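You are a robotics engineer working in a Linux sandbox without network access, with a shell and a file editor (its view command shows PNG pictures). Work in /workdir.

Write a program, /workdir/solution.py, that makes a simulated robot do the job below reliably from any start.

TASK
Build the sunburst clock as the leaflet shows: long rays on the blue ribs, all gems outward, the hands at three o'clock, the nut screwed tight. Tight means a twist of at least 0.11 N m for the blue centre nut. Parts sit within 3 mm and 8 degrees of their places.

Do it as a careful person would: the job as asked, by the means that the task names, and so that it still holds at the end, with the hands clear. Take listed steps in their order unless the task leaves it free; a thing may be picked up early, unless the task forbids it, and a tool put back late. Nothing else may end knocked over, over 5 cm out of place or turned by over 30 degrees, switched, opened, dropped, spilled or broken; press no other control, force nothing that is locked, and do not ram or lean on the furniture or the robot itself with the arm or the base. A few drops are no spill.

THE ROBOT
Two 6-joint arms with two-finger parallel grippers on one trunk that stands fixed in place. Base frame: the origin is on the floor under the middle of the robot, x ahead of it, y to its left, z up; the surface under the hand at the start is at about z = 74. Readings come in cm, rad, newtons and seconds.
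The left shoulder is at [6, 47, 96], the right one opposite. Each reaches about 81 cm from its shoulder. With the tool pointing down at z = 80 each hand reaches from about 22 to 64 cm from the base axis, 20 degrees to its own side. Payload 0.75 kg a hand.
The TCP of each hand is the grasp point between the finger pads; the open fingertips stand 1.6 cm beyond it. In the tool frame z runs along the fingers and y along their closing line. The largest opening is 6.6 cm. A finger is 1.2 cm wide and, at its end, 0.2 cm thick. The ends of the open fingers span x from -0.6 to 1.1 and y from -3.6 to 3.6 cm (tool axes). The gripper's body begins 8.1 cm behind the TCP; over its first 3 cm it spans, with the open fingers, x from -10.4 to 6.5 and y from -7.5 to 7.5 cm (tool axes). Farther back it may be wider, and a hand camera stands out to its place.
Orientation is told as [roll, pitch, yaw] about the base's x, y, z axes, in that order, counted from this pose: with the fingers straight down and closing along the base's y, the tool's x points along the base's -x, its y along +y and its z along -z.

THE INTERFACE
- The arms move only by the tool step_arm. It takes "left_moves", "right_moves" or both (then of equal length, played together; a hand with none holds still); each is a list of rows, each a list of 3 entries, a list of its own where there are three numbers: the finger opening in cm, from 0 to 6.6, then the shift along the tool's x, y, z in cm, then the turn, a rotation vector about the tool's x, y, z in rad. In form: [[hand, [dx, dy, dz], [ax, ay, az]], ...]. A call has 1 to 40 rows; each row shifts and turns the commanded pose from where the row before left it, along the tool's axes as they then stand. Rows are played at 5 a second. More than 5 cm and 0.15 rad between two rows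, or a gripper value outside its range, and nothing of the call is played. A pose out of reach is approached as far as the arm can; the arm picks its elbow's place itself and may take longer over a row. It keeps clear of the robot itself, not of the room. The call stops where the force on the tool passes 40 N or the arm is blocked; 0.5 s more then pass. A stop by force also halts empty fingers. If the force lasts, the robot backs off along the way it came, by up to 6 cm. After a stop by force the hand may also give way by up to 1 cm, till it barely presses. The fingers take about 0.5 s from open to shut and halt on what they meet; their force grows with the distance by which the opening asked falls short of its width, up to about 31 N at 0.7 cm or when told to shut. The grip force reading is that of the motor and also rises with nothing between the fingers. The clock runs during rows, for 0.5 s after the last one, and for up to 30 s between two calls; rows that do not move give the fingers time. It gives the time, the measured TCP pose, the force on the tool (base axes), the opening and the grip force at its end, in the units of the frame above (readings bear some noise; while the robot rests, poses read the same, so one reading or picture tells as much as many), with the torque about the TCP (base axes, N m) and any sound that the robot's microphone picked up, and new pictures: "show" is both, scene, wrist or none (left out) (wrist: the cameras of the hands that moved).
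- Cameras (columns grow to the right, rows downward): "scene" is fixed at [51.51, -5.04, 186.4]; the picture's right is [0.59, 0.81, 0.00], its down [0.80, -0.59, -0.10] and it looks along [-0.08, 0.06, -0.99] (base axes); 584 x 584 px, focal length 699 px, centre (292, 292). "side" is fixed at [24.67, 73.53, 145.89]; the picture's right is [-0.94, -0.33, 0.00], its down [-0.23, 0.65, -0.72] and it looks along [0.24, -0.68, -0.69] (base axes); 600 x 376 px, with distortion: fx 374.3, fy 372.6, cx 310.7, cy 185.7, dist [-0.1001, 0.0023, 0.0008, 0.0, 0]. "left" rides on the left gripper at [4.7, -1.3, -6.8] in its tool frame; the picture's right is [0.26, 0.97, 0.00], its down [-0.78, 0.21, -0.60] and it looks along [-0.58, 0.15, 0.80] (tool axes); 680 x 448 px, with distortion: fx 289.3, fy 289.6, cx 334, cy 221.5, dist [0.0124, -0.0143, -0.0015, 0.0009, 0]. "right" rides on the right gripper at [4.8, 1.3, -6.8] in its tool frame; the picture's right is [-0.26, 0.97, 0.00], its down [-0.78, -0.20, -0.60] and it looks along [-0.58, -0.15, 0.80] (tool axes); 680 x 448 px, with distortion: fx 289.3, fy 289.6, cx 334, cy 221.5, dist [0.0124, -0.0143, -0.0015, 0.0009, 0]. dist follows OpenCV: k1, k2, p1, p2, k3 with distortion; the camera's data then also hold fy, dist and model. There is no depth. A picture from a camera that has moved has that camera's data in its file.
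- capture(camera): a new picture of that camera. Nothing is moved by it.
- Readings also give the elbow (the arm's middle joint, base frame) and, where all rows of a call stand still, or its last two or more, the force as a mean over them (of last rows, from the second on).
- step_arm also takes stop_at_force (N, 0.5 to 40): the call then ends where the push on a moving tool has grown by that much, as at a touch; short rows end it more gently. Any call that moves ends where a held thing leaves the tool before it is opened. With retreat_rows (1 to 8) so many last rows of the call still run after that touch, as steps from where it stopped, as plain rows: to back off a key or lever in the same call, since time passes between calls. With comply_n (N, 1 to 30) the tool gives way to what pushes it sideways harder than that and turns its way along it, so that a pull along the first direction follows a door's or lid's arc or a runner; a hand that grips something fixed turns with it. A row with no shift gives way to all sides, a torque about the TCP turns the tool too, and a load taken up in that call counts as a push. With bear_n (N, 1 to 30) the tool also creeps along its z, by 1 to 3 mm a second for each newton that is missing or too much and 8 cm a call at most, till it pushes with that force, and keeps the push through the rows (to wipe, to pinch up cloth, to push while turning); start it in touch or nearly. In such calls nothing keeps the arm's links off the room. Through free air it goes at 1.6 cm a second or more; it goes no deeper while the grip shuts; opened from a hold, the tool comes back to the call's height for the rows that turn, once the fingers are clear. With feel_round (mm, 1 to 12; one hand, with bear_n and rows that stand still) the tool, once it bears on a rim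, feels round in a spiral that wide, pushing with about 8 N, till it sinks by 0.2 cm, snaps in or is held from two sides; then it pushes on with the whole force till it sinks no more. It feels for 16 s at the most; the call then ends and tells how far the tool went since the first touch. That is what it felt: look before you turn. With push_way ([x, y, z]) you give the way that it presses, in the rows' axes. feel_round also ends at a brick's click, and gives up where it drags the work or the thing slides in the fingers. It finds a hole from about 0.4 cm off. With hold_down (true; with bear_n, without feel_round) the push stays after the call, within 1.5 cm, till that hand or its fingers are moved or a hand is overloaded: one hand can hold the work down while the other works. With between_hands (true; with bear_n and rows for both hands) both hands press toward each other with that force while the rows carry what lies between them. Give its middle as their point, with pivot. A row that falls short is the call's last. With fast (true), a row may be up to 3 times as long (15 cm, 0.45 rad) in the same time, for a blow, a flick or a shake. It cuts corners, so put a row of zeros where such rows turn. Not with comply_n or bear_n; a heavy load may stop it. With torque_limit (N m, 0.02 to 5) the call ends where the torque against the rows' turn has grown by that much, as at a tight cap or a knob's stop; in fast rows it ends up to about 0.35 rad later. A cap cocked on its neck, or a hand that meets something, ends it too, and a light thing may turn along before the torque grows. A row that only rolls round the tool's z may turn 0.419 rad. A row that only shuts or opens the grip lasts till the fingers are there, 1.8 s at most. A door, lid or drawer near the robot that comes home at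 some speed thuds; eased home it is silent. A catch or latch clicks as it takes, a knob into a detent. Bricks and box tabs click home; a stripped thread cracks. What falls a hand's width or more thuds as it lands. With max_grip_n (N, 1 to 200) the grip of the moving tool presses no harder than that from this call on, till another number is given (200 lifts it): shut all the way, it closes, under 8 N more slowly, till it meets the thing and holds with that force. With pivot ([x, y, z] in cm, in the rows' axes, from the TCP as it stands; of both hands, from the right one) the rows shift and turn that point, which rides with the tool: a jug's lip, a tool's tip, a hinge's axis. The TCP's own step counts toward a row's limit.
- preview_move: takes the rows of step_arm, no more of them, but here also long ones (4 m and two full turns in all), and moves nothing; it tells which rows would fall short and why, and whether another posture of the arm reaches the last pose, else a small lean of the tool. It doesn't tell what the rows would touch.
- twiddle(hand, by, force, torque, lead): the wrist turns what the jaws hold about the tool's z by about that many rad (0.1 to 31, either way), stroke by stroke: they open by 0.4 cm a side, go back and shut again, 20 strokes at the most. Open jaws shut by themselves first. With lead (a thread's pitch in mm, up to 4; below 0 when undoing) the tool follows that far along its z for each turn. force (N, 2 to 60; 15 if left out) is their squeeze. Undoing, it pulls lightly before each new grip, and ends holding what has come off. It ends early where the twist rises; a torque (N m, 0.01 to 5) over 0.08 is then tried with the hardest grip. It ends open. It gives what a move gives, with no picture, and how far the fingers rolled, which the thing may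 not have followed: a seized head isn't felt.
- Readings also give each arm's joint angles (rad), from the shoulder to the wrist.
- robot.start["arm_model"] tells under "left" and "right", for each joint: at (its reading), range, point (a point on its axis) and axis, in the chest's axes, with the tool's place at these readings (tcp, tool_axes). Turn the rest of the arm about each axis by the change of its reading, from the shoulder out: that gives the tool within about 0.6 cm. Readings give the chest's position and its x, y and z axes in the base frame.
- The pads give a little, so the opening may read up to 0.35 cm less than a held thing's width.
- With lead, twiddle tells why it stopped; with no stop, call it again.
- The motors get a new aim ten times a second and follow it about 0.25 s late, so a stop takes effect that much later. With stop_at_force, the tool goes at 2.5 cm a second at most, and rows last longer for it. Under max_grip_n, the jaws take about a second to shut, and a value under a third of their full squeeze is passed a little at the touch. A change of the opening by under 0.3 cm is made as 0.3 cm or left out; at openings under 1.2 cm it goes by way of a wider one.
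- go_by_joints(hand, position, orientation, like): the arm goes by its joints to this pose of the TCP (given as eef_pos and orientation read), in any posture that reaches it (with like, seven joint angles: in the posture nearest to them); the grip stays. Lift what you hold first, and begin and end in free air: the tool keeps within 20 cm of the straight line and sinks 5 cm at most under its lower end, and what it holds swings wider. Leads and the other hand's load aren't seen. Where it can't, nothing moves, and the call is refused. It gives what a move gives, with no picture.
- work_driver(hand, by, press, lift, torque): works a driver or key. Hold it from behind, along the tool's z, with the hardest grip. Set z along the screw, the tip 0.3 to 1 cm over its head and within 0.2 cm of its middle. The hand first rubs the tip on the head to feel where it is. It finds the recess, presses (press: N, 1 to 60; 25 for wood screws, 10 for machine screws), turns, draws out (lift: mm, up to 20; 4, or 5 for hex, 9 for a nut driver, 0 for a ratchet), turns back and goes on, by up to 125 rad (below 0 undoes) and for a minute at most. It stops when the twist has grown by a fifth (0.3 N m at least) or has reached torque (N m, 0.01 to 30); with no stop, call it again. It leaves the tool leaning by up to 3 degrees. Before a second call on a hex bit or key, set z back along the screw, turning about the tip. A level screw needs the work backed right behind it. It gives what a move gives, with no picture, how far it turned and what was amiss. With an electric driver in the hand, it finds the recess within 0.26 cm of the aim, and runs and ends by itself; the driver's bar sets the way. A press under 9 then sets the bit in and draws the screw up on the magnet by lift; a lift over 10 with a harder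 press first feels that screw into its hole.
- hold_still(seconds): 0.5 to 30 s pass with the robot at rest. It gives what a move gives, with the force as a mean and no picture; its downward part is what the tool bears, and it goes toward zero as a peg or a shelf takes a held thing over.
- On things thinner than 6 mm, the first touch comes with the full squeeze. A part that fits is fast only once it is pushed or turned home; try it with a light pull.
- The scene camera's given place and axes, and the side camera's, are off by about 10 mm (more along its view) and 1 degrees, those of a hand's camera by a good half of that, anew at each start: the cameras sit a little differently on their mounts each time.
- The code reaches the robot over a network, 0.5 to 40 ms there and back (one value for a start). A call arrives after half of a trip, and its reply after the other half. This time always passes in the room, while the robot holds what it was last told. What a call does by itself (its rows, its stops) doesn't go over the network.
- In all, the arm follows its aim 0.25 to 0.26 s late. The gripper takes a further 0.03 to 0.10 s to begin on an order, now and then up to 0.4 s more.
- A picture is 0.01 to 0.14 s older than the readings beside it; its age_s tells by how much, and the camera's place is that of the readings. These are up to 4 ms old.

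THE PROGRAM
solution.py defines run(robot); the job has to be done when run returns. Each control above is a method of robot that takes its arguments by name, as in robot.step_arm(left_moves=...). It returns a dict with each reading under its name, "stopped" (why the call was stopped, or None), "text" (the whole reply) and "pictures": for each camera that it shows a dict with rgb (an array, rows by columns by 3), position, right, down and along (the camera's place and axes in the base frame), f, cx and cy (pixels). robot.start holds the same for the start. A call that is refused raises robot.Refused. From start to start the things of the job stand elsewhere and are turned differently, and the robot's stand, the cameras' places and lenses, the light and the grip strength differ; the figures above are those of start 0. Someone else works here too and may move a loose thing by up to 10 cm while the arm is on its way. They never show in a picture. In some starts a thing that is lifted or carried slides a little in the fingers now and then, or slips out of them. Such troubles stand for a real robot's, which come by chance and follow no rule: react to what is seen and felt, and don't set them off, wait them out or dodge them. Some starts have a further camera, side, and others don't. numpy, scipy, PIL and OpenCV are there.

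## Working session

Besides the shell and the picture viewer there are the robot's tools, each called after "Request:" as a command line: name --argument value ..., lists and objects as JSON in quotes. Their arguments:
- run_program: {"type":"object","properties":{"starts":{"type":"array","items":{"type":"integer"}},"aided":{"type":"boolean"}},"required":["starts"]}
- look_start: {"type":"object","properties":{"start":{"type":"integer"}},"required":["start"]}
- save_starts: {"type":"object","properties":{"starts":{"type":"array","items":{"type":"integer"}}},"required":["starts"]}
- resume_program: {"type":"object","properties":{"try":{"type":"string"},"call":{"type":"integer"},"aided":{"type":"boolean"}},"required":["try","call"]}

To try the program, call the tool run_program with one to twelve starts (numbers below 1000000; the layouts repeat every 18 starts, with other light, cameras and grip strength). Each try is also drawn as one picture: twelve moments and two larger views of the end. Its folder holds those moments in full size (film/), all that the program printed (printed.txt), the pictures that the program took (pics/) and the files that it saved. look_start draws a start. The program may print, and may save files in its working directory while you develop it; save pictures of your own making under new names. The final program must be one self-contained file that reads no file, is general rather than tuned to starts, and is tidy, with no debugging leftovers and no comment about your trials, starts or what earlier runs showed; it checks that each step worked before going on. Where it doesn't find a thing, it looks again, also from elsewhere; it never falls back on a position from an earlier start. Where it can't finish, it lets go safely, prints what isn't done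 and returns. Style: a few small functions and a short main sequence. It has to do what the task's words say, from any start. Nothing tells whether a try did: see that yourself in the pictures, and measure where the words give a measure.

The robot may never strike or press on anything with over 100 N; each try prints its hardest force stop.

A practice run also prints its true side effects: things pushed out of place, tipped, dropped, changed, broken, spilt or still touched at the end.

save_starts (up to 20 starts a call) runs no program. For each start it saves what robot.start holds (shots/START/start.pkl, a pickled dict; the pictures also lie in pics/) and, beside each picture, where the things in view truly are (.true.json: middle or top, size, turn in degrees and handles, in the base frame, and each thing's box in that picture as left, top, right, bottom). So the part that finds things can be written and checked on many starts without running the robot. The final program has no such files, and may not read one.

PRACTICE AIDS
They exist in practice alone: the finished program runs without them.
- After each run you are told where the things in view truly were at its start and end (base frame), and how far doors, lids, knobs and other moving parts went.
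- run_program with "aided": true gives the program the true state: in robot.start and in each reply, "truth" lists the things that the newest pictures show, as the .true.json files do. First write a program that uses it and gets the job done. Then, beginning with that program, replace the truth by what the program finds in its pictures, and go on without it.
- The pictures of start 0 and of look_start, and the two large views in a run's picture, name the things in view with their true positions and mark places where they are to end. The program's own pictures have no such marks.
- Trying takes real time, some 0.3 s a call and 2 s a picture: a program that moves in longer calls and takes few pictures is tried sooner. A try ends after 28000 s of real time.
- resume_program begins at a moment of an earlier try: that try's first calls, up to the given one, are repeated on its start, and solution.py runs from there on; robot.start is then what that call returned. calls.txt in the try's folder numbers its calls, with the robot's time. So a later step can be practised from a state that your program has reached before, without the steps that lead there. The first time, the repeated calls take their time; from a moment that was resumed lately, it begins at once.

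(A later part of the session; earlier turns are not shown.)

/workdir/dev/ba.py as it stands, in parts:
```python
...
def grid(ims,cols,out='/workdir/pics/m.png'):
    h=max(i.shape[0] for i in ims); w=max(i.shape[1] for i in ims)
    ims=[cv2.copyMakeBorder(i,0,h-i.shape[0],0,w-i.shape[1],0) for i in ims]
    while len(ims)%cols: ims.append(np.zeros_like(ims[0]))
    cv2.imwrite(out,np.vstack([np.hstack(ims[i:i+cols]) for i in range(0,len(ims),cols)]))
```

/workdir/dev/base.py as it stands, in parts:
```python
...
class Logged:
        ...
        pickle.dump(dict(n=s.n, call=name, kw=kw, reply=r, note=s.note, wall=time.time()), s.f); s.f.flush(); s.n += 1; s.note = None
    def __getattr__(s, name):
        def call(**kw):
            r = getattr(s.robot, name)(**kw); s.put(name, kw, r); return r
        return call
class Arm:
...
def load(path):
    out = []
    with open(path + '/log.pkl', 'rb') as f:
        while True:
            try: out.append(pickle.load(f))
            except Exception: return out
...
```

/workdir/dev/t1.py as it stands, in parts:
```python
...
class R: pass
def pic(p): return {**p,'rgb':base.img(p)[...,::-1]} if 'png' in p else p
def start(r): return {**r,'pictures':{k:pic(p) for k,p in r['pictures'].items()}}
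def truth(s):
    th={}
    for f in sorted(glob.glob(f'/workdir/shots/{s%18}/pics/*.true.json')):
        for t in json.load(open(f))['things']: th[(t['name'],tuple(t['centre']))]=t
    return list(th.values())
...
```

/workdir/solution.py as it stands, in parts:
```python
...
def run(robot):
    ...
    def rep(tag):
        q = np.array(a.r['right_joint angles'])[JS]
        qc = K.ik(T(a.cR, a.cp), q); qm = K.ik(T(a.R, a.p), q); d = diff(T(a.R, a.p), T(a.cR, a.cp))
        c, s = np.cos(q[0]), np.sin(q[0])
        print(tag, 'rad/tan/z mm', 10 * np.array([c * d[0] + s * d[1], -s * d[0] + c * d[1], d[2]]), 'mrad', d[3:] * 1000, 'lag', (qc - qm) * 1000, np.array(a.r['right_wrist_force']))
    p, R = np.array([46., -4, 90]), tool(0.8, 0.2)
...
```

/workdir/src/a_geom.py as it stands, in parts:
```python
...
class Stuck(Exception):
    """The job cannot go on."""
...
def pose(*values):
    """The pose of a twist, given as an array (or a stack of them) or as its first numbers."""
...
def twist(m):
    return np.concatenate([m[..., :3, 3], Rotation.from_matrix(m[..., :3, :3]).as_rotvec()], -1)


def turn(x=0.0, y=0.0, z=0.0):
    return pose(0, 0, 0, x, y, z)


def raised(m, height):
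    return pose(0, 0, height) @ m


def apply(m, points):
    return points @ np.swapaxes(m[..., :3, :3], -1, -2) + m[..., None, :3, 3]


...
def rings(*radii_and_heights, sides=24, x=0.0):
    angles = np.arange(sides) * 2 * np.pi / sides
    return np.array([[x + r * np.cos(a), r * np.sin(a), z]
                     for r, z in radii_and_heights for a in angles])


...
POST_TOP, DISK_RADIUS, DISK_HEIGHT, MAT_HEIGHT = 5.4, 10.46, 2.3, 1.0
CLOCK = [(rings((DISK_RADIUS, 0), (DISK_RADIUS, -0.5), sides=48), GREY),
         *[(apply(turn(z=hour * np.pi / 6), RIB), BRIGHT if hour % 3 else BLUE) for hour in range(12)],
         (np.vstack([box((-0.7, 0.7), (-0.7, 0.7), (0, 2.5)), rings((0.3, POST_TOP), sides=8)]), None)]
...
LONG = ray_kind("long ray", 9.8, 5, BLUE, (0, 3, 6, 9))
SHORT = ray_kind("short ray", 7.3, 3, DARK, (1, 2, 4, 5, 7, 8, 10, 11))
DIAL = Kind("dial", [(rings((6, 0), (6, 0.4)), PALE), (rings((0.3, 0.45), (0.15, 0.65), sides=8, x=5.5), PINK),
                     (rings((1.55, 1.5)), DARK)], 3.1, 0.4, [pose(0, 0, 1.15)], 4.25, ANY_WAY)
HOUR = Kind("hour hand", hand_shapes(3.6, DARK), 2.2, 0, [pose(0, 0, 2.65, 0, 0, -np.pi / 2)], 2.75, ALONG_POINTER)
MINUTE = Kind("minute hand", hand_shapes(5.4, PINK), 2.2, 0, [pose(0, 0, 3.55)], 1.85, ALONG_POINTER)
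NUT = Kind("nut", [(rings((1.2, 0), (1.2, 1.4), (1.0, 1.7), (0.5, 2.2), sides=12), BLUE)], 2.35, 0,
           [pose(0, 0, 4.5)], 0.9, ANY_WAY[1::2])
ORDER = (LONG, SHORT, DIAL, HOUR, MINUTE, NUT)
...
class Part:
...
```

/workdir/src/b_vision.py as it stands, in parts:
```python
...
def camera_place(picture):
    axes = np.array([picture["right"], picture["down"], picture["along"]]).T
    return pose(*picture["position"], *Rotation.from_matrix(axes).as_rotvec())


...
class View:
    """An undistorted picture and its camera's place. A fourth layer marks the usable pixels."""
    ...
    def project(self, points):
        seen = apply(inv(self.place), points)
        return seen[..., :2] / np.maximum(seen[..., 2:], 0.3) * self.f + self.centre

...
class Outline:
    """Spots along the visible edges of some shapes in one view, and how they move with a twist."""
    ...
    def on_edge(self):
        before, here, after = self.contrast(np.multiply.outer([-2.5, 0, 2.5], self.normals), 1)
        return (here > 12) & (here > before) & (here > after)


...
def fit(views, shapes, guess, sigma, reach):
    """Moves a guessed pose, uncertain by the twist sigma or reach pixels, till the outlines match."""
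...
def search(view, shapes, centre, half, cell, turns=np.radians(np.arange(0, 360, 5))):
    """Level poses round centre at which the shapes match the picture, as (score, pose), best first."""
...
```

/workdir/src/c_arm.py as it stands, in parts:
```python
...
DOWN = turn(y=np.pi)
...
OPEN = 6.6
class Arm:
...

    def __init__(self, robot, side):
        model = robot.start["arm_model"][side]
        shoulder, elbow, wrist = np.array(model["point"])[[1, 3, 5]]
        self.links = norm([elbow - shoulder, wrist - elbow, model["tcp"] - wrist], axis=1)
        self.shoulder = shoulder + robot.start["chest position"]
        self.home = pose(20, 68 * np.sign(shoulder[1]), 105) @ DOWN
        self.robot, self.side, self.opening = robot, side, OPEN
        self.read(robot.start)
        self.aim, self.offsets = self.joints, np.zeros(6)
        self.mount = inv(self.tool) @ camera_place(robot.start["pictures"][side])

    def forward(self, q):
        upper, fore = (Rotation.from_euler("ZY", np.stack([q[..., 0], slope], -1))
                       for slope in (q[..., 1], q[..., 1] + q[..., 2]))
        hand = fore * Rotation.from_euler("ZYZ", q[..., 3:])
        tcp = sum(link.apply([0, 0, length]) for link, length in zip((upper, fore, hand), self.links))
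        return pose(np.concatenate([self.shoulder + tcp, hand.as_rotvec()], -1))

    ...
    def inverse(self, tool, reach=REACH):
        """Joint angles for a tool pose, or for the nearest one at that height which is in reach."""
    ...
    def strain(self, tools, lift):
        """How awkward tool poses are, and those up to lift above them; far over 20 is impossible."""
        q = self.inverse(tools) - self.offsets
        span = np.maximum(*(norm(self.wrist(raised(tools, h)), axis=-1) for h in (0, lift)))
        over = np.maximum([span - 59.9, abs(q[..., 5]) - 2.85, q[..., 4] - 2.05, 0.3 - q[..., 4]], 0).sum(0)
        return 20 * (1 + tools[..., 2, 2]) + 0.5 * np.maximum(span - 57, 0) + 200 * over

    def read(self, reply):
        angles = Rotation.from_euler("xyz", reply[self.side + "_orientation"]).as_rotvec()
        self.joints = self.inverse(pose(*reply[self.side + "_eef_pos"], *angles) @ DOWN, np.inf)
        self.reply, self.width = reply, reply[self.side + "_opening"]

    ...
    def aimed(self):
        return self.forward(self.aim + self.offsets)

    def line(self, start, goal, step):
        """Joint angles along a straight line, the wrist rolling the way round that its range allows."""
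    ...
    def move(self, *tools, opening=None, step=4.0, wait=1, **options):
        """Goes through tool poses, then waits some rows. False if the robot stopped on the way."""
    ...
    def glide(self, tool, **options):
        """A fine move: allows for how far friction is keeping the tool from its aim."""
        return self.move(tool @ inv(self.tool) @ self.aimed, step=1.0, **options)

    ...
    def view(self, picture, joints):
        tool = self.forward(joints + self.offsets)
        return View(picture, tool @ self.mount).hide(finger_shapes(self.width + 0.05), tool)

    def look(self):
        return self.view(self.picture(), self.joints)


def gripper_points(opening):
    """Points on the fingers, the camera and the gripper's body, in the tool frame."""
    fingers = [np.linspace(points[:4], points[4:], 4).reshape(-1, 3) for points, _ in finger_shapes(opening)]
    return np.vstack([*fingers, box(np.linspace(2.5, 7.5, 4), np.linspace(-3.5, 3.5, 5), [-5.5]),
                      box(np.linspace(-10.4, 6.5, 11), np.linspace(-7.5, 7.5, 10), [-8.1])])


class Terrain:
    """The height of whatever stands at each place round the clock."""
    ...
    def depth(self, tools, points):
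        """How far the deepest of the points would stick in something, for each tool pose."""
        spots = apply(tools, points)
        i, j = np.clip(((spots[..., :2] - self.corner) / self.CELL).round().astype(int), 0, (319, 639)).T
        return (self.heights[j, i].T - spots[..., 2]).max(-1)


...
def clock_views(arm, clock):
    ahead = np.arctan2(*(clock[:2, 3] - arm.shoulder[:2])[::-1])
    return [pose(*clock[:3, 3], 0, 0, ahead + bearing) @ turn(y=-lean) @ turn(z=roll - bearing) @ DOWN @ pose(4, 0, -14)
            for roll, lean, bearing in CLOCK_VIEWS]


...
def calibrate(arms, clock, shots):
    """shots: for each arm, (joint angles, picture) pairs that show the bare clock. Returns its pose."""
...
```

```bash
cd /workdir/dev; cat >> t1.py <<'E'
def overlay(v,shapes,frame,sc=1,crop=None,text='',gamma=.7):
    im=(255*(np.clip(v.image[...,2::-1],0,255)/255)**gamma).astype(np.uint8); im[...,1][v.image[...,3]<.5]+=np.minimum(30,255-im[...,1][v.image[...,3]<.5])
    im=cv2.resize(im,None,fx=sc,fy=sc,interpolation=cv2.INTER_CUBIC); o=Outline(v,shapes,frame,4)
    for s,k in zip(o.spots,o.on_edge()): cv2.circle(im,tuple(np.clip(np.round(((s+.5)*sc-.5)*16),-1e5,1e5).astype(int).tolist()),14,(0,200,0) if k else (0,0,255),-1,shift=4)
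    if crop:
        H,W=v.image.shape[:2]; c=np.clip(np.round(v.project(frame[None,:3,3])[0]),[crop[0]//2,crop[1]//2],[W-crop[0]//2,H-crop[1]//2]).astype(int); im=im[int((c[1]-crop[1]//2)*sc):int((c[1]+crop[1]//2)*sc),int((c[0]-crop[0]//2)*sc):int((c[0]+crop[0]//2)*sc)].copy()
    cv2.putText(im,text,(3,13),0,.45,(0,255,255),1); return im
E
cat > t3.py <<'E'
from t1 import *
ims=[]
for s in (3,12):
    log=base.load(f'/workdir/runs/005_start{s}'); rb=R(); rb.start=start(log[0]['reply'])
    p=pic(log[3]['reply']['pictures']['scene']); v=View(p,camera_place(p))
    c=search(v,CLOCK,(46,0,77.3),(25,35),.25,np.radians(np.arange(-45,45,3)))[0][1]
    arms=[Arm(rb,sd) for sd in ('left','right')]; shots={}; test={}
    for a,n0 in zip(arms,(8,28)):
        L=[]
        for n in range(n0,n0+14):
            a.read(log[n]['reply']); L.append((a.joints,pic(log[n]['reply']['pictures'][a.side])))
        shots[a]=L[::2]; test[a]=L[1::2]
    clock=calibrate(arms,c,shots)
    for a,k in ((arms[1],3),(arms[1],6),(arms[0],6)): ims.append(overlay(a.view(*test[a][k][::-1]),CLOCK,clock,.8))
ba.grid(ims,3)
E
python3 t3.py
```

```text
(no output)
```

View /workdir/pics/m.png

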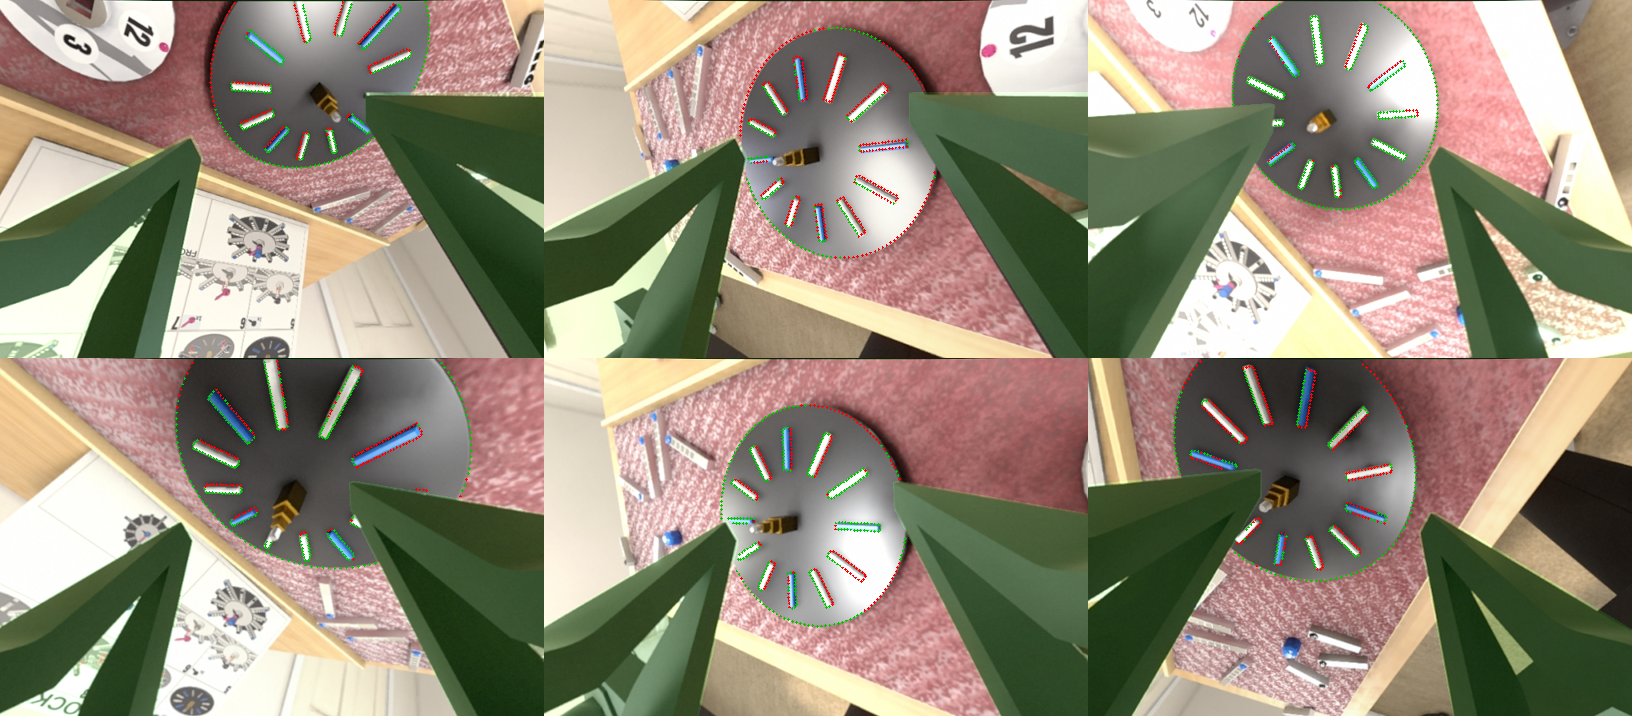

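```bash
cd /workdir/src; cat > d_job.py <<'E'
# ---------------------------------------------------------------- choosing grips

TILTS = np.radians([0, 6, -6, 12, -12, 19, -19, 26, -26, 33, -33])
HOVER = 1.8       # height over a part, or over its seat's entry, for the last look
RELAY_COST = 8
IMPOSSIBLE = 40


def grips(kind):
    """Tool poses in a part's frame, with the fingertips just above its floor, and a cost for each."""
    poses, costs = [], []
    for heading, offset, tilt in product(kind.headings, kind.offsets, TILTS):
        height = kind.floor + 0.3 + 0.35 * np.cos(tilt) + 0.5 * abs(np.sin(tilt))
        pad = pose(0 if kind is NUT else -0.33, 0, -1.25)
        poses.append(pose(offset, 0, height, 0, 0, heading) @ turn(y=tilt) @ DOWN @ pad)
        costs.append(0.3 * abs(offset + 0.5))
    return np.array(poses), np.array(costs)


def rolled(kind, at):
    """A ray may be met or seated rolled a little about its length; that gives some more reach."""
    return at @ np.array([turn(x=roll) for roll in ((0, 0.1, -0.1) if len(kind.offsets) > 1 else (0,))])


class Job:
    def __init__(self, robot):
        self.robot, self.arms = robot, [Arm(robot, "left"), Arm(robot, "right")]
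        self.loose, self.built, self.active = [], [], None

    @property
    def mat(self):
        return self.clock[2, 3] - DISK_HEIGHT

    def terrain(self, without=None):
        floor = self.mat if without is None else min(self.mat, without.pose[2, 3] + without.kind.bottom)
        return Terrain(self.clock, [p for p in self.loose + self.built if p is not without], floor)

    def costs(self, kind, at, lift, terrain):
        """What it costs to hold a part at a pose: by arm, grip and roll."""
        poses, own = grips(kind)
        tools = (rolled(kind, at) @ poses[:, None]).reshape(-1, 4, 4)
        clash = 15 * np.maximum(terrain.depth(tools, gripper_points(kind.width + 1.4)), 0)
        costs = np.array([arm.strain(tools, lift) + clash for arm in self.arms]).reshape(2, len(poses), -1)
        return costs + own[:, None] + [0, 2, 2][:costs.shape[2]]

    def pick_costs(self, part):
        return self.costs(part.kind, part.pose, HOVER, self.terrain(part))

    def seat_costs(self, kind, seat):
        return self.costs(kind, seat, kind.entry + HOVER, self.terrain())

    def free_seats(self, kind):
        seats = [self.clock @ seat for seat in kind.seats]
        return [s for s in seats if not any(p.kind is kind and norm(p.pose - s) < 1 for p in self.built)]

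    def choose(self, kind):
        """The next part of a kind and its seat, paired so that few parts have to change hands."""
        parts, seats = [p for p in self.loose if p.kind is kind], self.free_seats(kind)
        picks = np.array([self.pick_costs(part).min(-1) for part in parts])[:, None]
        puts = np.array([self.seat_costs(kind, seat).min(-1) for seat in seats])[None]
        costs = np.minimum((picks + puts).min(-1), picks.min(-1) + puts.min((-2, -1))[..., None] + RELAY_COST)
        swap = [100 * (arm is not self.active) for arm in self.arms]
        i, j = min(zip(*linear_sum_assignment(costs.min(-1))),
                   key=lambda pair: costs[pair].min() + swap[costs[pair].argmin()])
        return parts[i], seats[j]

    def route(self, part, seat):
        """How to move a part: the arm, its tool pose at the part, the grip, and where to put it."""
        kind, poses = part.kind, grips(part.kind)[0]
        pick, put = self.pick_costs(part), self.seat_costs(kind, seat)
        costs = pick.min(-1) + put.min(-1)
        direct = costs.min() < pick.min() + put.min() + RELAY_COST
        if not direct:
            spots = self.free_spots(part)
            tools = (spots[:, None] @ poses).reshape(-1, 4, 4)
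            there = np.stack([arm.strain(tools, HOVER).reshape(len(spots), -1) for arm in self.arms], 1)
            first, second = pick.min(-1) + there, put.min(-1) + there
            best = (first.min((1, 2)) + second.min((1, 2)) + 0.03 * norm(spots[:, :2, 3] - self.clock[:2, 3], axis=1)).argmin()
            costs, target = first[best], spots[best]
        side, grip = np.unravel_index(costs.argmin(), costs.shape)
        if costs.min() > IMPOSSIBLE:
            raise Stuck(f"no arm can bring the {kind.name} to its place")
        if direct:
            target = rolled(kind, seat)[put[side, grip].argmin()]
        tool = rolled(kind, np.eye(4))[pick[side, grip].argmin()] @ poses[grip]
        return self.arms[side], tool, poses[grip], target, direct

    def free_spots(self, part):
        """Poses on the mat where a part can lie with room round it."""
        terrain = self.terrain(part)
        room = np.vstack([rings((r, 0), sides=40) for r in (0.5, 1.5, 2.5, 3.5)]) * [1, 0.9, 1]
        room[:, 0] += np.sign(room[:, 0]) * (np.ptp(part.kind.shapes[0][0][:, 0]) / 2 - 2)
        spots = pose(np.array([[self.clock[0, 3] + x, self.clock[1, 3] + y, self.mat - part.kind.bottom, 0, 0, a]
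                               for x, y, a in product(np.arange(-12, 9, 2.5), np.arange(-30, 31, 3),
                                                      np.arange(0, 6.2, np.pi / 6))]))
        corners = apply(spots, np.vstack([points for points, _ in part.kind.shapes]))
        on_mat = (abs(corners[..., :2] - self.clock[:2, 3]) < (15, 42)).all((1, 2))
        return spots[on_mat & (terrain.depth(spots, room + [0, 0, part.kind.bottom + 0.3]) < 0)]

    # ------------------------------------------------------------ looking

    def scene(self):
        picture = self.robot.capture(camera="scene")["pictures"]["scene"]
        return View(picture, self.scene_shift @ camera_place(picture))

    def start(self):
        """Finds the clock body and calibrates both arms and the scene camera on it."""
        for arm in self.arms:
            arm.move(raised(arm.aimed, 5), arm.home)
        self.scene_shift = np.eye(4)
        view = self.scene()
        guess = search(view, CLOCK, (46, 0, 74 + MAT_HEIGHT + DISK_HEIGHT), (25, 35), 0.25, np.radians(np.arange(-45, 45, 3)))[0][1]
        seen = fit([view], CLOCK, guess, (0.5, 0.5, 2, 0.005, 0.005, 0.05), 4)
        if seen.support < 0.5:
            raise Stuck("the clock body is not to be seen")
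        self.clock, shots = guess, {arm: [] for arm in self.arms}
        for arm in self.arms:
            for tool in clock_views(arm, guess):
                self.travel(arm, tool, margin=3, wait=2)
                shots[arm].append((arm.joints, arm.picture()))
        self.clock = calibrate(self.arms, guess, shots)
        self.scene_shift = self.clock @ inv(seen.pose)
        self.survey(View(self.robot_scene, self.scene_shift @ view.place) if False else None, view)

    def survey(self, _=None, view=None):
        if view is None:
            self.use(None)
            view = self.scene()
        else:
            view.place = self.scene_shift @ view.place
        self.loose = find_parts(view, self.clock, self.built)

    def locate(self, arm, part, views):
        """Measures a part with the hand's camera. False if it is not where it was thought to be."""
        kind = part.kind
        if len(views) == 1:
            guesses = [m for _, m in search(views[0], kind.shapes, part.pose[:3, 3], (3, 3), 0.12)[:1]]
        else:
            guesses = [part.pose]
        fits = []
        for guess in guesses:
            flat = pose(*guess[:2, 3], self.mat - kind.bottom, 0, 0, np.arctan2(guess[1, 0], guess[0, 0]))
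            fits.append(fit(views, kind.shapes, flat, (0.3, 0.3, 0.1, 0.01, 0.01, 0.1), 6))
            fits[-1].score *= 1.06
            fits.append(fit(views, kind.shapes, guess, (0.5, 0.5, 0.6, 0.15, 0.25, 0.1), 12))
        found = max(fits, key=lambda f: f.score)
        part.pose = found.pose
        return found.support > 0.4

    # ------------------------------------------------------------ handling

    def use(self, arm):
        if self.active not in (None, arm):
            self.travel(self.active, self.active.home)
        self.active = arm

    def travel(self, arm, tool, load=(), margin=2.0, drop=0.0, **options):
        """Goes up, across and down to a tool pose, no higher than it takes to clear everything."""
        if arm is not self.active and self.active is not None:
            self.use(arm)
        self.active = arm
        start, terrain = arm.aimed, self.terrain()
        points = np.vstack([gripper_points(max(arm.opening, options.get("opening", 0))), *load])
        level = max(start[2, 3], tool[2, 3] + drop)
        ends = [raised(m, level - m[2, 3]) for m in (start, tool)]
        path = arm.forward(arm.line(*arm.inverse(np.array(ends)), 0.7))
        extra = max(terrain.depth(path, points).max() + margin, 0)
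        stops = [raised(m, extra) for m in ends]
        keep = [norm(stops[0] - start) > 0.3, norm(stops[1] - tool) > 0.3]
        return arm.move(*[m for m, k in zip(stops, keep) if k], tool, **options)

    def pick(self, part, seat):
        """Takes up a part. Returns the arm, the part's pose in its hand and the target, or None."""
        kind = part.kind
        arm, tool, _, _, _ = self.route(part, seat)
        above = part.pose @ tool
        above[:3, 3] = part.pose[:3, 3] - above[:3, :3] @ (-2.5, 0, 9)
        self.travel(arm, above, opening=OPEN, wait=2)
        views = [arm.look()]
        if not self.locate(arm, part, views):
            return None
        arm, tool, grip, target, direct = self.route(part, seat)
        self.travel(arm, raised(part.pose @ tool, HOVER), drop=2.5, opening=kind.width + 1.5, wait=2)
        if not self.locate(arm, part, views + [arm.look()]):
            return None
        for height in (0.7, 0):
            arm.glide(raised(part.pose @ tool, height))
        arm.grip(0)
        if abs(arm.width - kind.width) > 0.35:
            self.let_go(arm, kind)
            return None
        held = inv(grip)
        held[[0, 2], 3] = (inv(arm.tool) @ part.pose)[[0, 2], 3]
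        self.loose.remove(part)
        return arm, held, target, direct

    def let_go(self, arm, kind):
        arm.grip(kind.width + 1.3)
        arm.move(raised(arm.tool, 5))

    def put(self, arm, kind, held, target, entry):
        """Carries a part to a pose and lowers it there. Returns the height that it stays short of it."""
        load = [apply(held, points) for points, _ in kind.shapes]
        self.travel(arm, raised(target @ inv(held), entry + HOVER), load, drop=2.5, wait=2)
        if arm.width < kind.width - 0.5:
            return None
        sigma = (0.3, 0.05, 0.15, 0.015, 0.06, 0.03)
        found = fit([arm.look()], kind.shapes, arm.tool @ held, sigma if len(kind.offsets) > 1 else (0.2, 0.2, 0.15, 0.03, 0.03, 0.04), 8)
        tool = target @ inv(found.pose) @ arm.tool
        for height in (entry + 1.0, entry + 0.35, *np.linspace(entry + 0.35, -0.2, int(entry / 0.8) + 2)[1:]):
            arm.glide(raised(tool, height))
            short = arm.tool[2, 3] - tool[2, 3]
            if height < entry and short > max(height, 0) + 0.4:
                break
        return short

    def fit_next(self, kind):
        if not any(part.kind is kind for part in self.loose):
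            return self.survey()
        part, seat = self.choose(kind)
        taken = self.pick(part, seat)
        if taken is None:
            return self.survey()
        arm, held, target, direct = taken
        short = self.put(arm, kind, held, target, kind.entry if direct else 0)
        if kind is NUT and direct:
            raise Stuck("nut")
        self.let_go(arm, kind)
        if short is None:
            return self.survey()
        if direct:
            found = fit([arm.look()], kind.shapes, seat, (0.2, 0.2, 0.2, 0.03, 0.05, 0.05), 6)
            self.built.append(Part(kind, seat))
        else:
            self.loose.append(Part(kind, target))


def find_parts(view, clock, built):
    """The loose parts that a view shows."""
    candidates, found = [], []
    for kind in ORDER:
        centre = clock[:3, 3] - (0, 0, DISK_HEIGHT + kind.bottom)
        candidates += [(score * (1.15 if kind is LONG else 1), Part(kind, m)) for score, m in search(view, kind.shapes, centre, (22, 52), 0.25)]
    for score, part in sorted(candidates, key=lambda c: -c[0]):
        others = found + built
        if sum(p.kind is part.kind for p in others) < len(part.kind.seats):
            terrain = Terrain(clock, others, 0)
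            points = apply(part.pose, np.vstack([p for p, _ in part.kind.shapes]) * [0.7, 0.7, 1])
            if np.mean(terrain.depth(np.eye(4), points[:, None]) > -20) < 0.3:
                found.append(part)
    return found


def run(robot):
    job = Job(robot)
    try:
        job.start()
        for kind in ORDER:
            for _ in range(3 * len(kind.seats) + 4):
                if job.free_seats(kind):
                    job.fit_next(kind)
    except Stuck as reason:
        print("Not finished:", reason)
E
cat > z_shim.py <<'E'


# ---- development shim
import pickle as _pk, time as _tm, sys as _sys, traceback as _tb
np.set_printoptions(precision=2, suppress=True, linewidth=200)
class _Log:
    def __init__(s, robot):
        s.robot, s.start, s.Refused = robot, robot.start, robot.Refused
        s.f = open('log.pkl', 'wb'); s.n = 0; s.put('start', {}, robot.start)
    def put(s, name, kw, r):
        s.last = r; r = dict(r); pics = {}
        for c, p in (r.get('pictures') or {}).items():
            p['n'] = (s.n, c); p = dict(p); p['png'] = cv2.imencode('.png', p.pop('rgb')[:, :, ::-1])[1].tobytes(); pics[c] = p
        r['pictures'] = pics
        _pk.dump(dict(n=s.n, call=name, kw=kw, reply=r, wall=_tm.time()), s.f); s.f.flush(); s.n += 1
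        if name != 'start':
            extra = [l for l in r['text'].split('\n') if l and not l.startswith(('left', 'right', 'chest', 'time')) and 'pics/' not in l]
            if r['stopped'] or (extra and name != 'capture'): _say('!!', name, r['stopped'], extra)
    def __getattr__(s, name):
        def call(**kw):
            r = getattr(s.robot, name)(**kw); s.put(name, kw, r); return r
        return call
_L = None
def _say(*a): print(f'[{_L.n - 1} {_L.last["time"]:.0f}s]', *a, file=_T, flush=True)
def _rec(**k): _pk.dump(dict(n=_L.n - 1, **k), _F); _F.flush()
def _tw(m): t = twist(m); return np.r_[t[:3], np.degrees(t[3:])]
def _wrap(owner, name, after=None, before=None):
    old = getattr(owner, name)
    def new(*a, **k):
        if before: before(*a, **k)
        r = old(*a, **k)
        if after: after(r, *a, **k)
        return r
    setattr(owner, name, new)
def _kindname(shapes):
    for k in globals().get('KINDS', ORDER):
        if k.shapes is shapes: return k.name
    return 'clock' if shapes is CLOCK else 'other'
def _install():
    me = type('M', (), {'__getattr__': lambda s, n: globals()[n], '__setattr__': lambda s, n, v: globals().__setitem__(n, v)})()
    _wrap(View, '__init__', lambda r, v, p, place: v.__dict__.update(n=p.get('n'), hidden=None))
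    _wrap(View, 'hide', lambda r, v, sh, fr: v.__dict__.update(hidden=(sh, fr)))
    def on_fit(r, views, shapes, guess, sigma, reach):
        name = _kindname(shapes); by = _sys._getframe(2).f_code.co_name
        _rec(what='fit', by=by, name=name, views=[(v.n, v.place, v.hidden) for v in views], guess=guess, sigma=sigma, reach=reach, pose=r.pose, support=r.support, score=r.score)
        _say('   fit', by, name, len(views), f'sup {r.support:.2f} sc {r.score:.0f}', 'at', r.pose[:3, 3], 'moved', _tw(inv(guess) @ r.pose))
    _wrap(me, 'fit', on_fit)
    _wrap(me, 'adjust', lambda r, arms, *a: _say('adjust', _tw(r[0]), r[1], *[(np.degrees(x.offsets), x.mount[:3, 3]) for x in arms]))
    _wrap(me, 'find_parts', lambda r, v, *a: (_say('parts', ' '.join(f'{p.kind.name}({p.pose[0,3]:.1f},{p.pose[1,3]:.1f},{np.degrees(np.arctan2(p.pose[1,0],p.pose[0,0])):.0f})' for p in r))))
    def on_glide(r, arm, tool, **k):
        e = arm.tool @ inv(tool); _say('   glide', arm.side, tool[:3, 3], 'err mm', 10 * (arm.tool[:3, 3] - tool[:3, 3]), 'deg', _tw(e)[3:], 'lag', 10 * (arm.tool[:3, 3] - arm.aimed[:3, 3]), 'F', arm.reply[arm.side + '_wrist_force'])
    _wrap(Arm, 'glide', on_glide)
    _wrap(Arm, 'grip', lambda r, arm, o: _say('   grip', o, arm.width, arm.tool[:3, 3]))
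    _wrap(Job, 'route', lambda r, job, part, seat: _say('route', part.kind.name, part.pose[:3, 3], r[0].side, 'grip', r[2][:3, 3], 'tilt %.0f' % np.degrees(np.arccos(-r[2][2, 2])), 'to', r[3][:3, 3], r[4]))
    _wrap(Job, 'put', lambda r, job, arm, kind, *a: _say('put', kind.name, r))
    def on_next(job, kind):
        _rec(what='state', clock=job.clock, arms=[(a.offsets, a.mount, a.aim, a.opening) for a in job.arms], active=job.active and job.active.side, shift=job.scene_shift,
             loose=[(p.kind.name, p.pose) for p in job.loose], built=[(p.kind.name, p.pose) for p in job.built])
    _wrap(Job, 'fit_next', before=on_next)
_run = run
def run(robot):
    global _L, _T, _F
    _T, _F = open('trace.txt', 'w'), open('fits.pkl', 'wb'); _L = _Log(robot); _install(); t = _tm.process_time()
    try: _run(_L)
    except Exception: _tb.print_exc(file=_T); _T.flush(); raise
    print('cpu', round(_tm.process_time() - t), 'sim', _L.last['time'], 'calls', _L.n)
E
cat > /workdir/mk.sh <<'E'
#!/bin/bash
cd /workdir/src; cat a_geom.py b_vision.py c_arm.py d_job.py > main.py
if [ "$1" = final ]; then cp main.py ../solution.py; else cat main.py z_shim.py $1 > ../solution.py; fi
python3 -c "import ast;ast.parse(open('/workdir/solution.py').read())"; wc -l main.py
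E
chmod +x /workdir/mk.sh; /workdir/mk.sh
cd /workdir/dev; cat > fake.py <<'E'
import sys,time,json,glob; sys.path.insert(0,'/workdir/dev')
from t1 import truth,pic,start,base,R,ba,pickle
exec(open('/workdir/src/main.py').read())
NAME={'long ray':LONG,'short ray':SHORT,'clock dial':DIAL,'hour hand':HOUR,'minute hand':MINUTE,'blue centre nut':NUT}
np.set_printoptions(precision=1,suppress=True,linewidth=200)
def world(s):
    rb=R(); rb.start=pickle.load(open(f'/workdir/shots/{s}/start.pkl','rb')); job=Job(rb); T=truth(s)
    mh=[t for t in T if t['name']=='minute hand'][0]['centre']; job.clock=pose(mh[0]-.6,mh[1]+37.2,77.3)
    for t in T:
        k=NAME[t['name']]; job.loose.append(Part(k,pose(*t['centre'][:2],75-k.bottom,0,0,np.radians(t['yaw']+90))@pose({HOUR:-1.25,MINUTE:-2.15}.get(k,0))))
    return job
if __name__=='__main__':
  for s in map(int,sys.argv[1:]):
    job=world(s); out=[]; t=time.time()
    try:
      for kind in ORDER:
        for _ in range(20):
            if not job.free_seats(kind): break
            part,seat=job.choose(kind); arm,tool,grip,target,direct=job.route(part,seat); job.active=arm; job.loose.remove(part)
            c=arm.strain((target@inv(inv(grip)))[None],kind.entry+HOVER if direct else HOVER)[0]; c0=arm.strain((part.pose@tool)[None],HOVER)[0]
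            out.append(f"{kind.name[0]}{arm.side[0].upper()}{np.degrees(np.arccos(-grip[2,2])):.0f}"+('r' if abs(target[2,2])<.999 else '')+('' if direct else f">({target[0,3]:.0f},{target[1,3]:.0f})")+(f'!{max(c,c0):.0f}' if max(c,c0)>7 else ''))
            (job.built if direct else job.loose).append(Part(kind,seat if direct else target))
    except Stuck as e: out.append(str(e))
    print(s,job.clock[:2,3],' '.join(out),round(time.time()-t))
E
python3 fake.py 0 3 4 8 11 15
```

```text
742 main.py
0 [43.6 -1.3] lL0 lL0 lL26 lL26 sL0 sL0 sL6 sL12r sR0 sR0 sR0 sR12 dR6 hR6 mR6 nL12 2
3 [48.6 -1.3] lL6 lL6 lL0>(37,11) lL26>(37,-13) lR19 lR26r sR0 sR0 sR0r sR33 sL0 sL0 sL12r sL33 dR12 hR12 mR12 nL19 2
4 [ 53.6 -11.3] lL12>(42,1) lL33r lL19>(47,7) no arm can bring the long ray to its place 1
8 [43.6  3.7] lL0 lL0 lL12 lL12 sL0 sL0 sL0 sL6 sL26 sR0 sR0 sR12 dR12 hR12 mR19 nL6 2
11 [48.6  3.7] lL0 lL0 lL26 lL26 sL0 sL0 sL19 sL12r sL26 sR6 sR6 sR0>(37,-8) sL19 dR26 hR26 mR26 nL12 2
15 [ 43.6 -16.3] lR12 lL19 lL12>(34,-1) lL0>(44,5) lR12 lR19 sR0 sR0 sR0 sR0 sR0 sR12 sL19 sL26 dR0 hR0 mR0 nLnan>(34,-1) nRnan 3/workdir/dev/fake.py:21: RuntimeWarning: invalid value encountered in arccos
  out.append(f"{kind.name[0]}{arm.side[0].upper()}{np.degrees(np.arccos(-grip[2,2])):.0f}"+('r' if abs(target[2,2])<.999 else '')+('' if direct else f">({target[0,3]:.0f},{target[1,3]:.0f})")+(f'!{max(c,c0):.0f}' if max(c,c0)>7 else ''))
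```

Request:
run_program --starts '[0,17]'

```text
start 0: the program crashed; ended at 8 s after 3 calls; force stops 0; side effects: none; picture: runs/008_start0/film.png
truly, at the start (base frame, cm): long ray middle [46.2, 37.0, 75.8], turned -25.0 degrees; short ray middle [38.8, -34.0, 75.8], turned -179.0 degrees; short ray middle [28.7, -31.2, 75.8], turned -2.0 degrees; long ray middle [53.8, 28.5, 75.8], turned -91.0 degrees; short ray middle [33.3, -23.9, 75.8], turned -99.0 degrees; short ray middle [31.1, -18.0, 75.8], turned -92.0 degrees; long ray middle [53.8, 23.5, 75.8], turned -90.0 degrees; short ray middle [37.3, 40.6, 75.8], turned 51.0 degrees; short ray middle [36.4, 27.1, 75.8], turned -44.0 degrees; long ray middle [46.6, 14.0, 75.8], turned 76.0 degrees; short ray middle [27.7, 25.0, 75.8], turned -180.0 degrees; short ray middle [31.1, 21.5, 75.8], turned 2.0 degrees; clock dial middle [52.3, -27.2, 75.7], turned -84.0 degrees; hour hand middle [46.1, -43.3, 75.4], turned 123.0 degrees; minute hand middle [44.2, -38.5, 75.4], turned -90.0 degrees; blue centre nut middle [43.5, 25.5, 76.1], turned -90.0 degrees
truly, at the end (base frame, cm): long ray middle [46.2, 37.0, 75.8], turned -25.0 degrees; short ray middle [38.8, -34.0, 75.8], turned -179.0 degrees; short ray middle [28.7, -31.2, 75.8], turned -2.0 degrees; long ray middle [53.8, 28.5, 75.8], turned -91.0 degrees; short ray middle [33.3, -23.9, 75.8], turned -99.0 degrees; short ray middle [31.1, -18.0, 75.8], turned -92.0 degrees; long ray middle [53.8, 23.5, 75.8], turned -90.0 degrees; short ray middle [37.3, 40.6, 75.8], turned 51.0 degrees; short ray middle [36.4, 27.1, 75.8], turned -44.0 degrees; long ray middle [46.6, 14.0, 75.8], turned 76.0 degrees; short ray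 middle [27.7, 25.0, 75.8], turned -180.0 degrees; short ray middle [31.1, 21.5, 75.8], turned 2.0 degrees; clock dial middle [52.3, -27.2, 75.7], turned -84.0 degrees; hour hand middle [46.1, -43.3, 75.4], turned 123.0 degrees; minute hand middle [44.2, -38.5, 75.4], turned -90.0 degrees; blue centre nut middle [43.5, 25.5, 76.1], turned -90.0 degrees
Traceback (most recent call last):
  File "solution.py", line 806, in run
    try: _run(_L)
         ~~~~^^^^
  File "solution.py", line 736, in run
    job.start()
    ~~~~~~~~~^^
  File "solution.py", line 592, in start
    seen = fit([view], CLOCK, guess, (0.5, 0.5, 2, 0.005, 0.005, 0.05), 4)
  File "solution.py", line 774, in new
    if after: after(r, *a, **k)
              ~~~~~^^^^^^^^^^^^
  File "solution.py", line 788, in on_fit
    _say('   fit', by, name, len(views), f'sup {r.support:.2f} sc {r.score:.0f}', 'at', r.pose[:3, 3], 'moved', _tw(inv(guess) @ r.pose))
    ~~~~^^^^^^^^^^^^^^^^^^^^^^^^^^^^^^^^^^^^^^^^^^^^^^^^^^^^^^^^^^^^^^^^^^^^^^^^^^^^^^^^^^^^^^^^^^^^^^^^^^^^^^^^^^^^^^^^^^^^^^^^^^^^^^^^^
  File "solution.py", line 766, in _say
    def _say(*a): print(f'[{_L.n - 1} {_L.last["time"]:.0f}s]', *a, file=_T, flush=True)
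                                       ~~~~~~~^^^^^^^^
KeyError: 'time'

start 17: the program crashed; ended at 8 s after 3 calls; force stops 0; side effects: none; picture: runs/008_start17/film.png
truly, at the start (base frame, cm): long ray middle [50.6, 40.0, 75.8], turned -33.0 degrees; short ray middle [29.6, -38.1, 75.8], turned 142.0 degrees; short ray middle [34.6, -31.4, 75.8], turned -88.0 degrees; long ray middle [53.8, 28.5, 75.8], turned -91.0 degrees; short ray middle [37.9, -22.9, 75.8], turned 42.0 degrees; short ray middle [29.1, -19.9, 75.8], turned -143.0 degrees; long ray middle [53.8, 23.5, 75.8], turned -90.0 degrees; short ray middle [31.2, 40.8, 75.8], turned 155.0 degrees; short ray middle [28.4, 30.7, 75.8], turned -28.0 degrees; long ray middle [53.7, 16.2, 75.8], turned -1.0 degrees; short ray middle [38.1, 26.7, 75.8], turned -41.0 degrees; short ray middle [39.8, 18.6, 75.8], turned 89.0 degrees; clock dial middle [53.2, -24.7, 75.7], turned -169.0 degrees; hour hand middle [51.4, -45.5, 75.4], turned -169.0 degrees; minute hand middle [44.2, -38.5, 75.4], turned -90.0 degrees; blue centre nut middle [44.3, 30.4, 76.1], turned 147.0 degrees
truly, at the end (base frame, cm): long ray middle [50.6, 40.0, 75.8], turned -33.0 degrees; short ray middle [29.6, -38.1, 75.8], turned 142.0 degrees; short ray middle [34.6, -31.4, 75.8], turned -88.0 degrees; long ray middle [53.8, 28.5, 75.8], turned -91.0 degrees; short ray middle [37.9, -22.9, 75.8], turned 42.0 degrees; short ray middle [29.1, -19.9, 75.8], turned -143.0 degrees; long ray middle [53.8, 23.5, 75.8], turned -90.0 degrees; short ray middle [31.2, 40.8, 75.8], turned 155.0 degrees; short ray middle [28.4, 30.7, 75.8], turned -28.0 degrees; long ray middle [53.7, 16.2, 75.8], turned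 -1.0 degrees; short ray middle [38.1, 26.7, 75.8], turned -41.0 degrees; short ray middle [39.8, 18.6, 75.8], turned 89.0 degrees; clock dial middle [53.2, -24.7, 75.7], turned -169.0 degrees; hour hand middle [51.4, -45.5, 75.4], turned -169.0 degrees; minute hand middle [44.2, -38.5, 75.4], turned -90.0 degrees; blue centre nut middle [44.3, 30.4, 76.1], turned 147.0 degrees
Traceback (most recent call last):
  File "solution.py", line 806, in run
    try: _run(_L)
         ~~~~^^^^
  File "solution.py", line 736, in run
    job.start()
    ~~~~~~~~~^^
  File "solution.py", line 592, in start
    seen = fit([view], CLOCK, guess, (0.5, 0.5, 2, 0.005, 0.005, 0.05), 4)
  File "solution.py", line 774, in new
    if after: after(r, *a, **k)
              ~~~~~^^^^^^^^^^^^
  File "solution.py", line 788, in on_fit
    _say('   fit', by, name, len(views), f'sup {r.support:.2f} sc {r.score:.0f}', 'at', r.pose[:3, 3], 'moved', _tw(inv(guess) @ r.pose))
    ~~~~^^^^^^^^^^^^^^^^^^^^^^^^^^^^^^^^^^^^^^^^^^^^^^^^^^^^^^^^^^^^^^^^^^^^^^^^^^^^^^^^^^^^^^^^^^^^^^^^^^^^^^^^^^^^^^^^^^^^^^^^^^^^^^^^^
  File "solution.py", line 766, in _say
    def _say(*a): print(f'[{_L.n - 1} {_L.last["time"]:.0f}s]', *a, file=_T, flush=True)
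                                       ~~~~~~~^^^^^^^^
KeyError: 'time'
```

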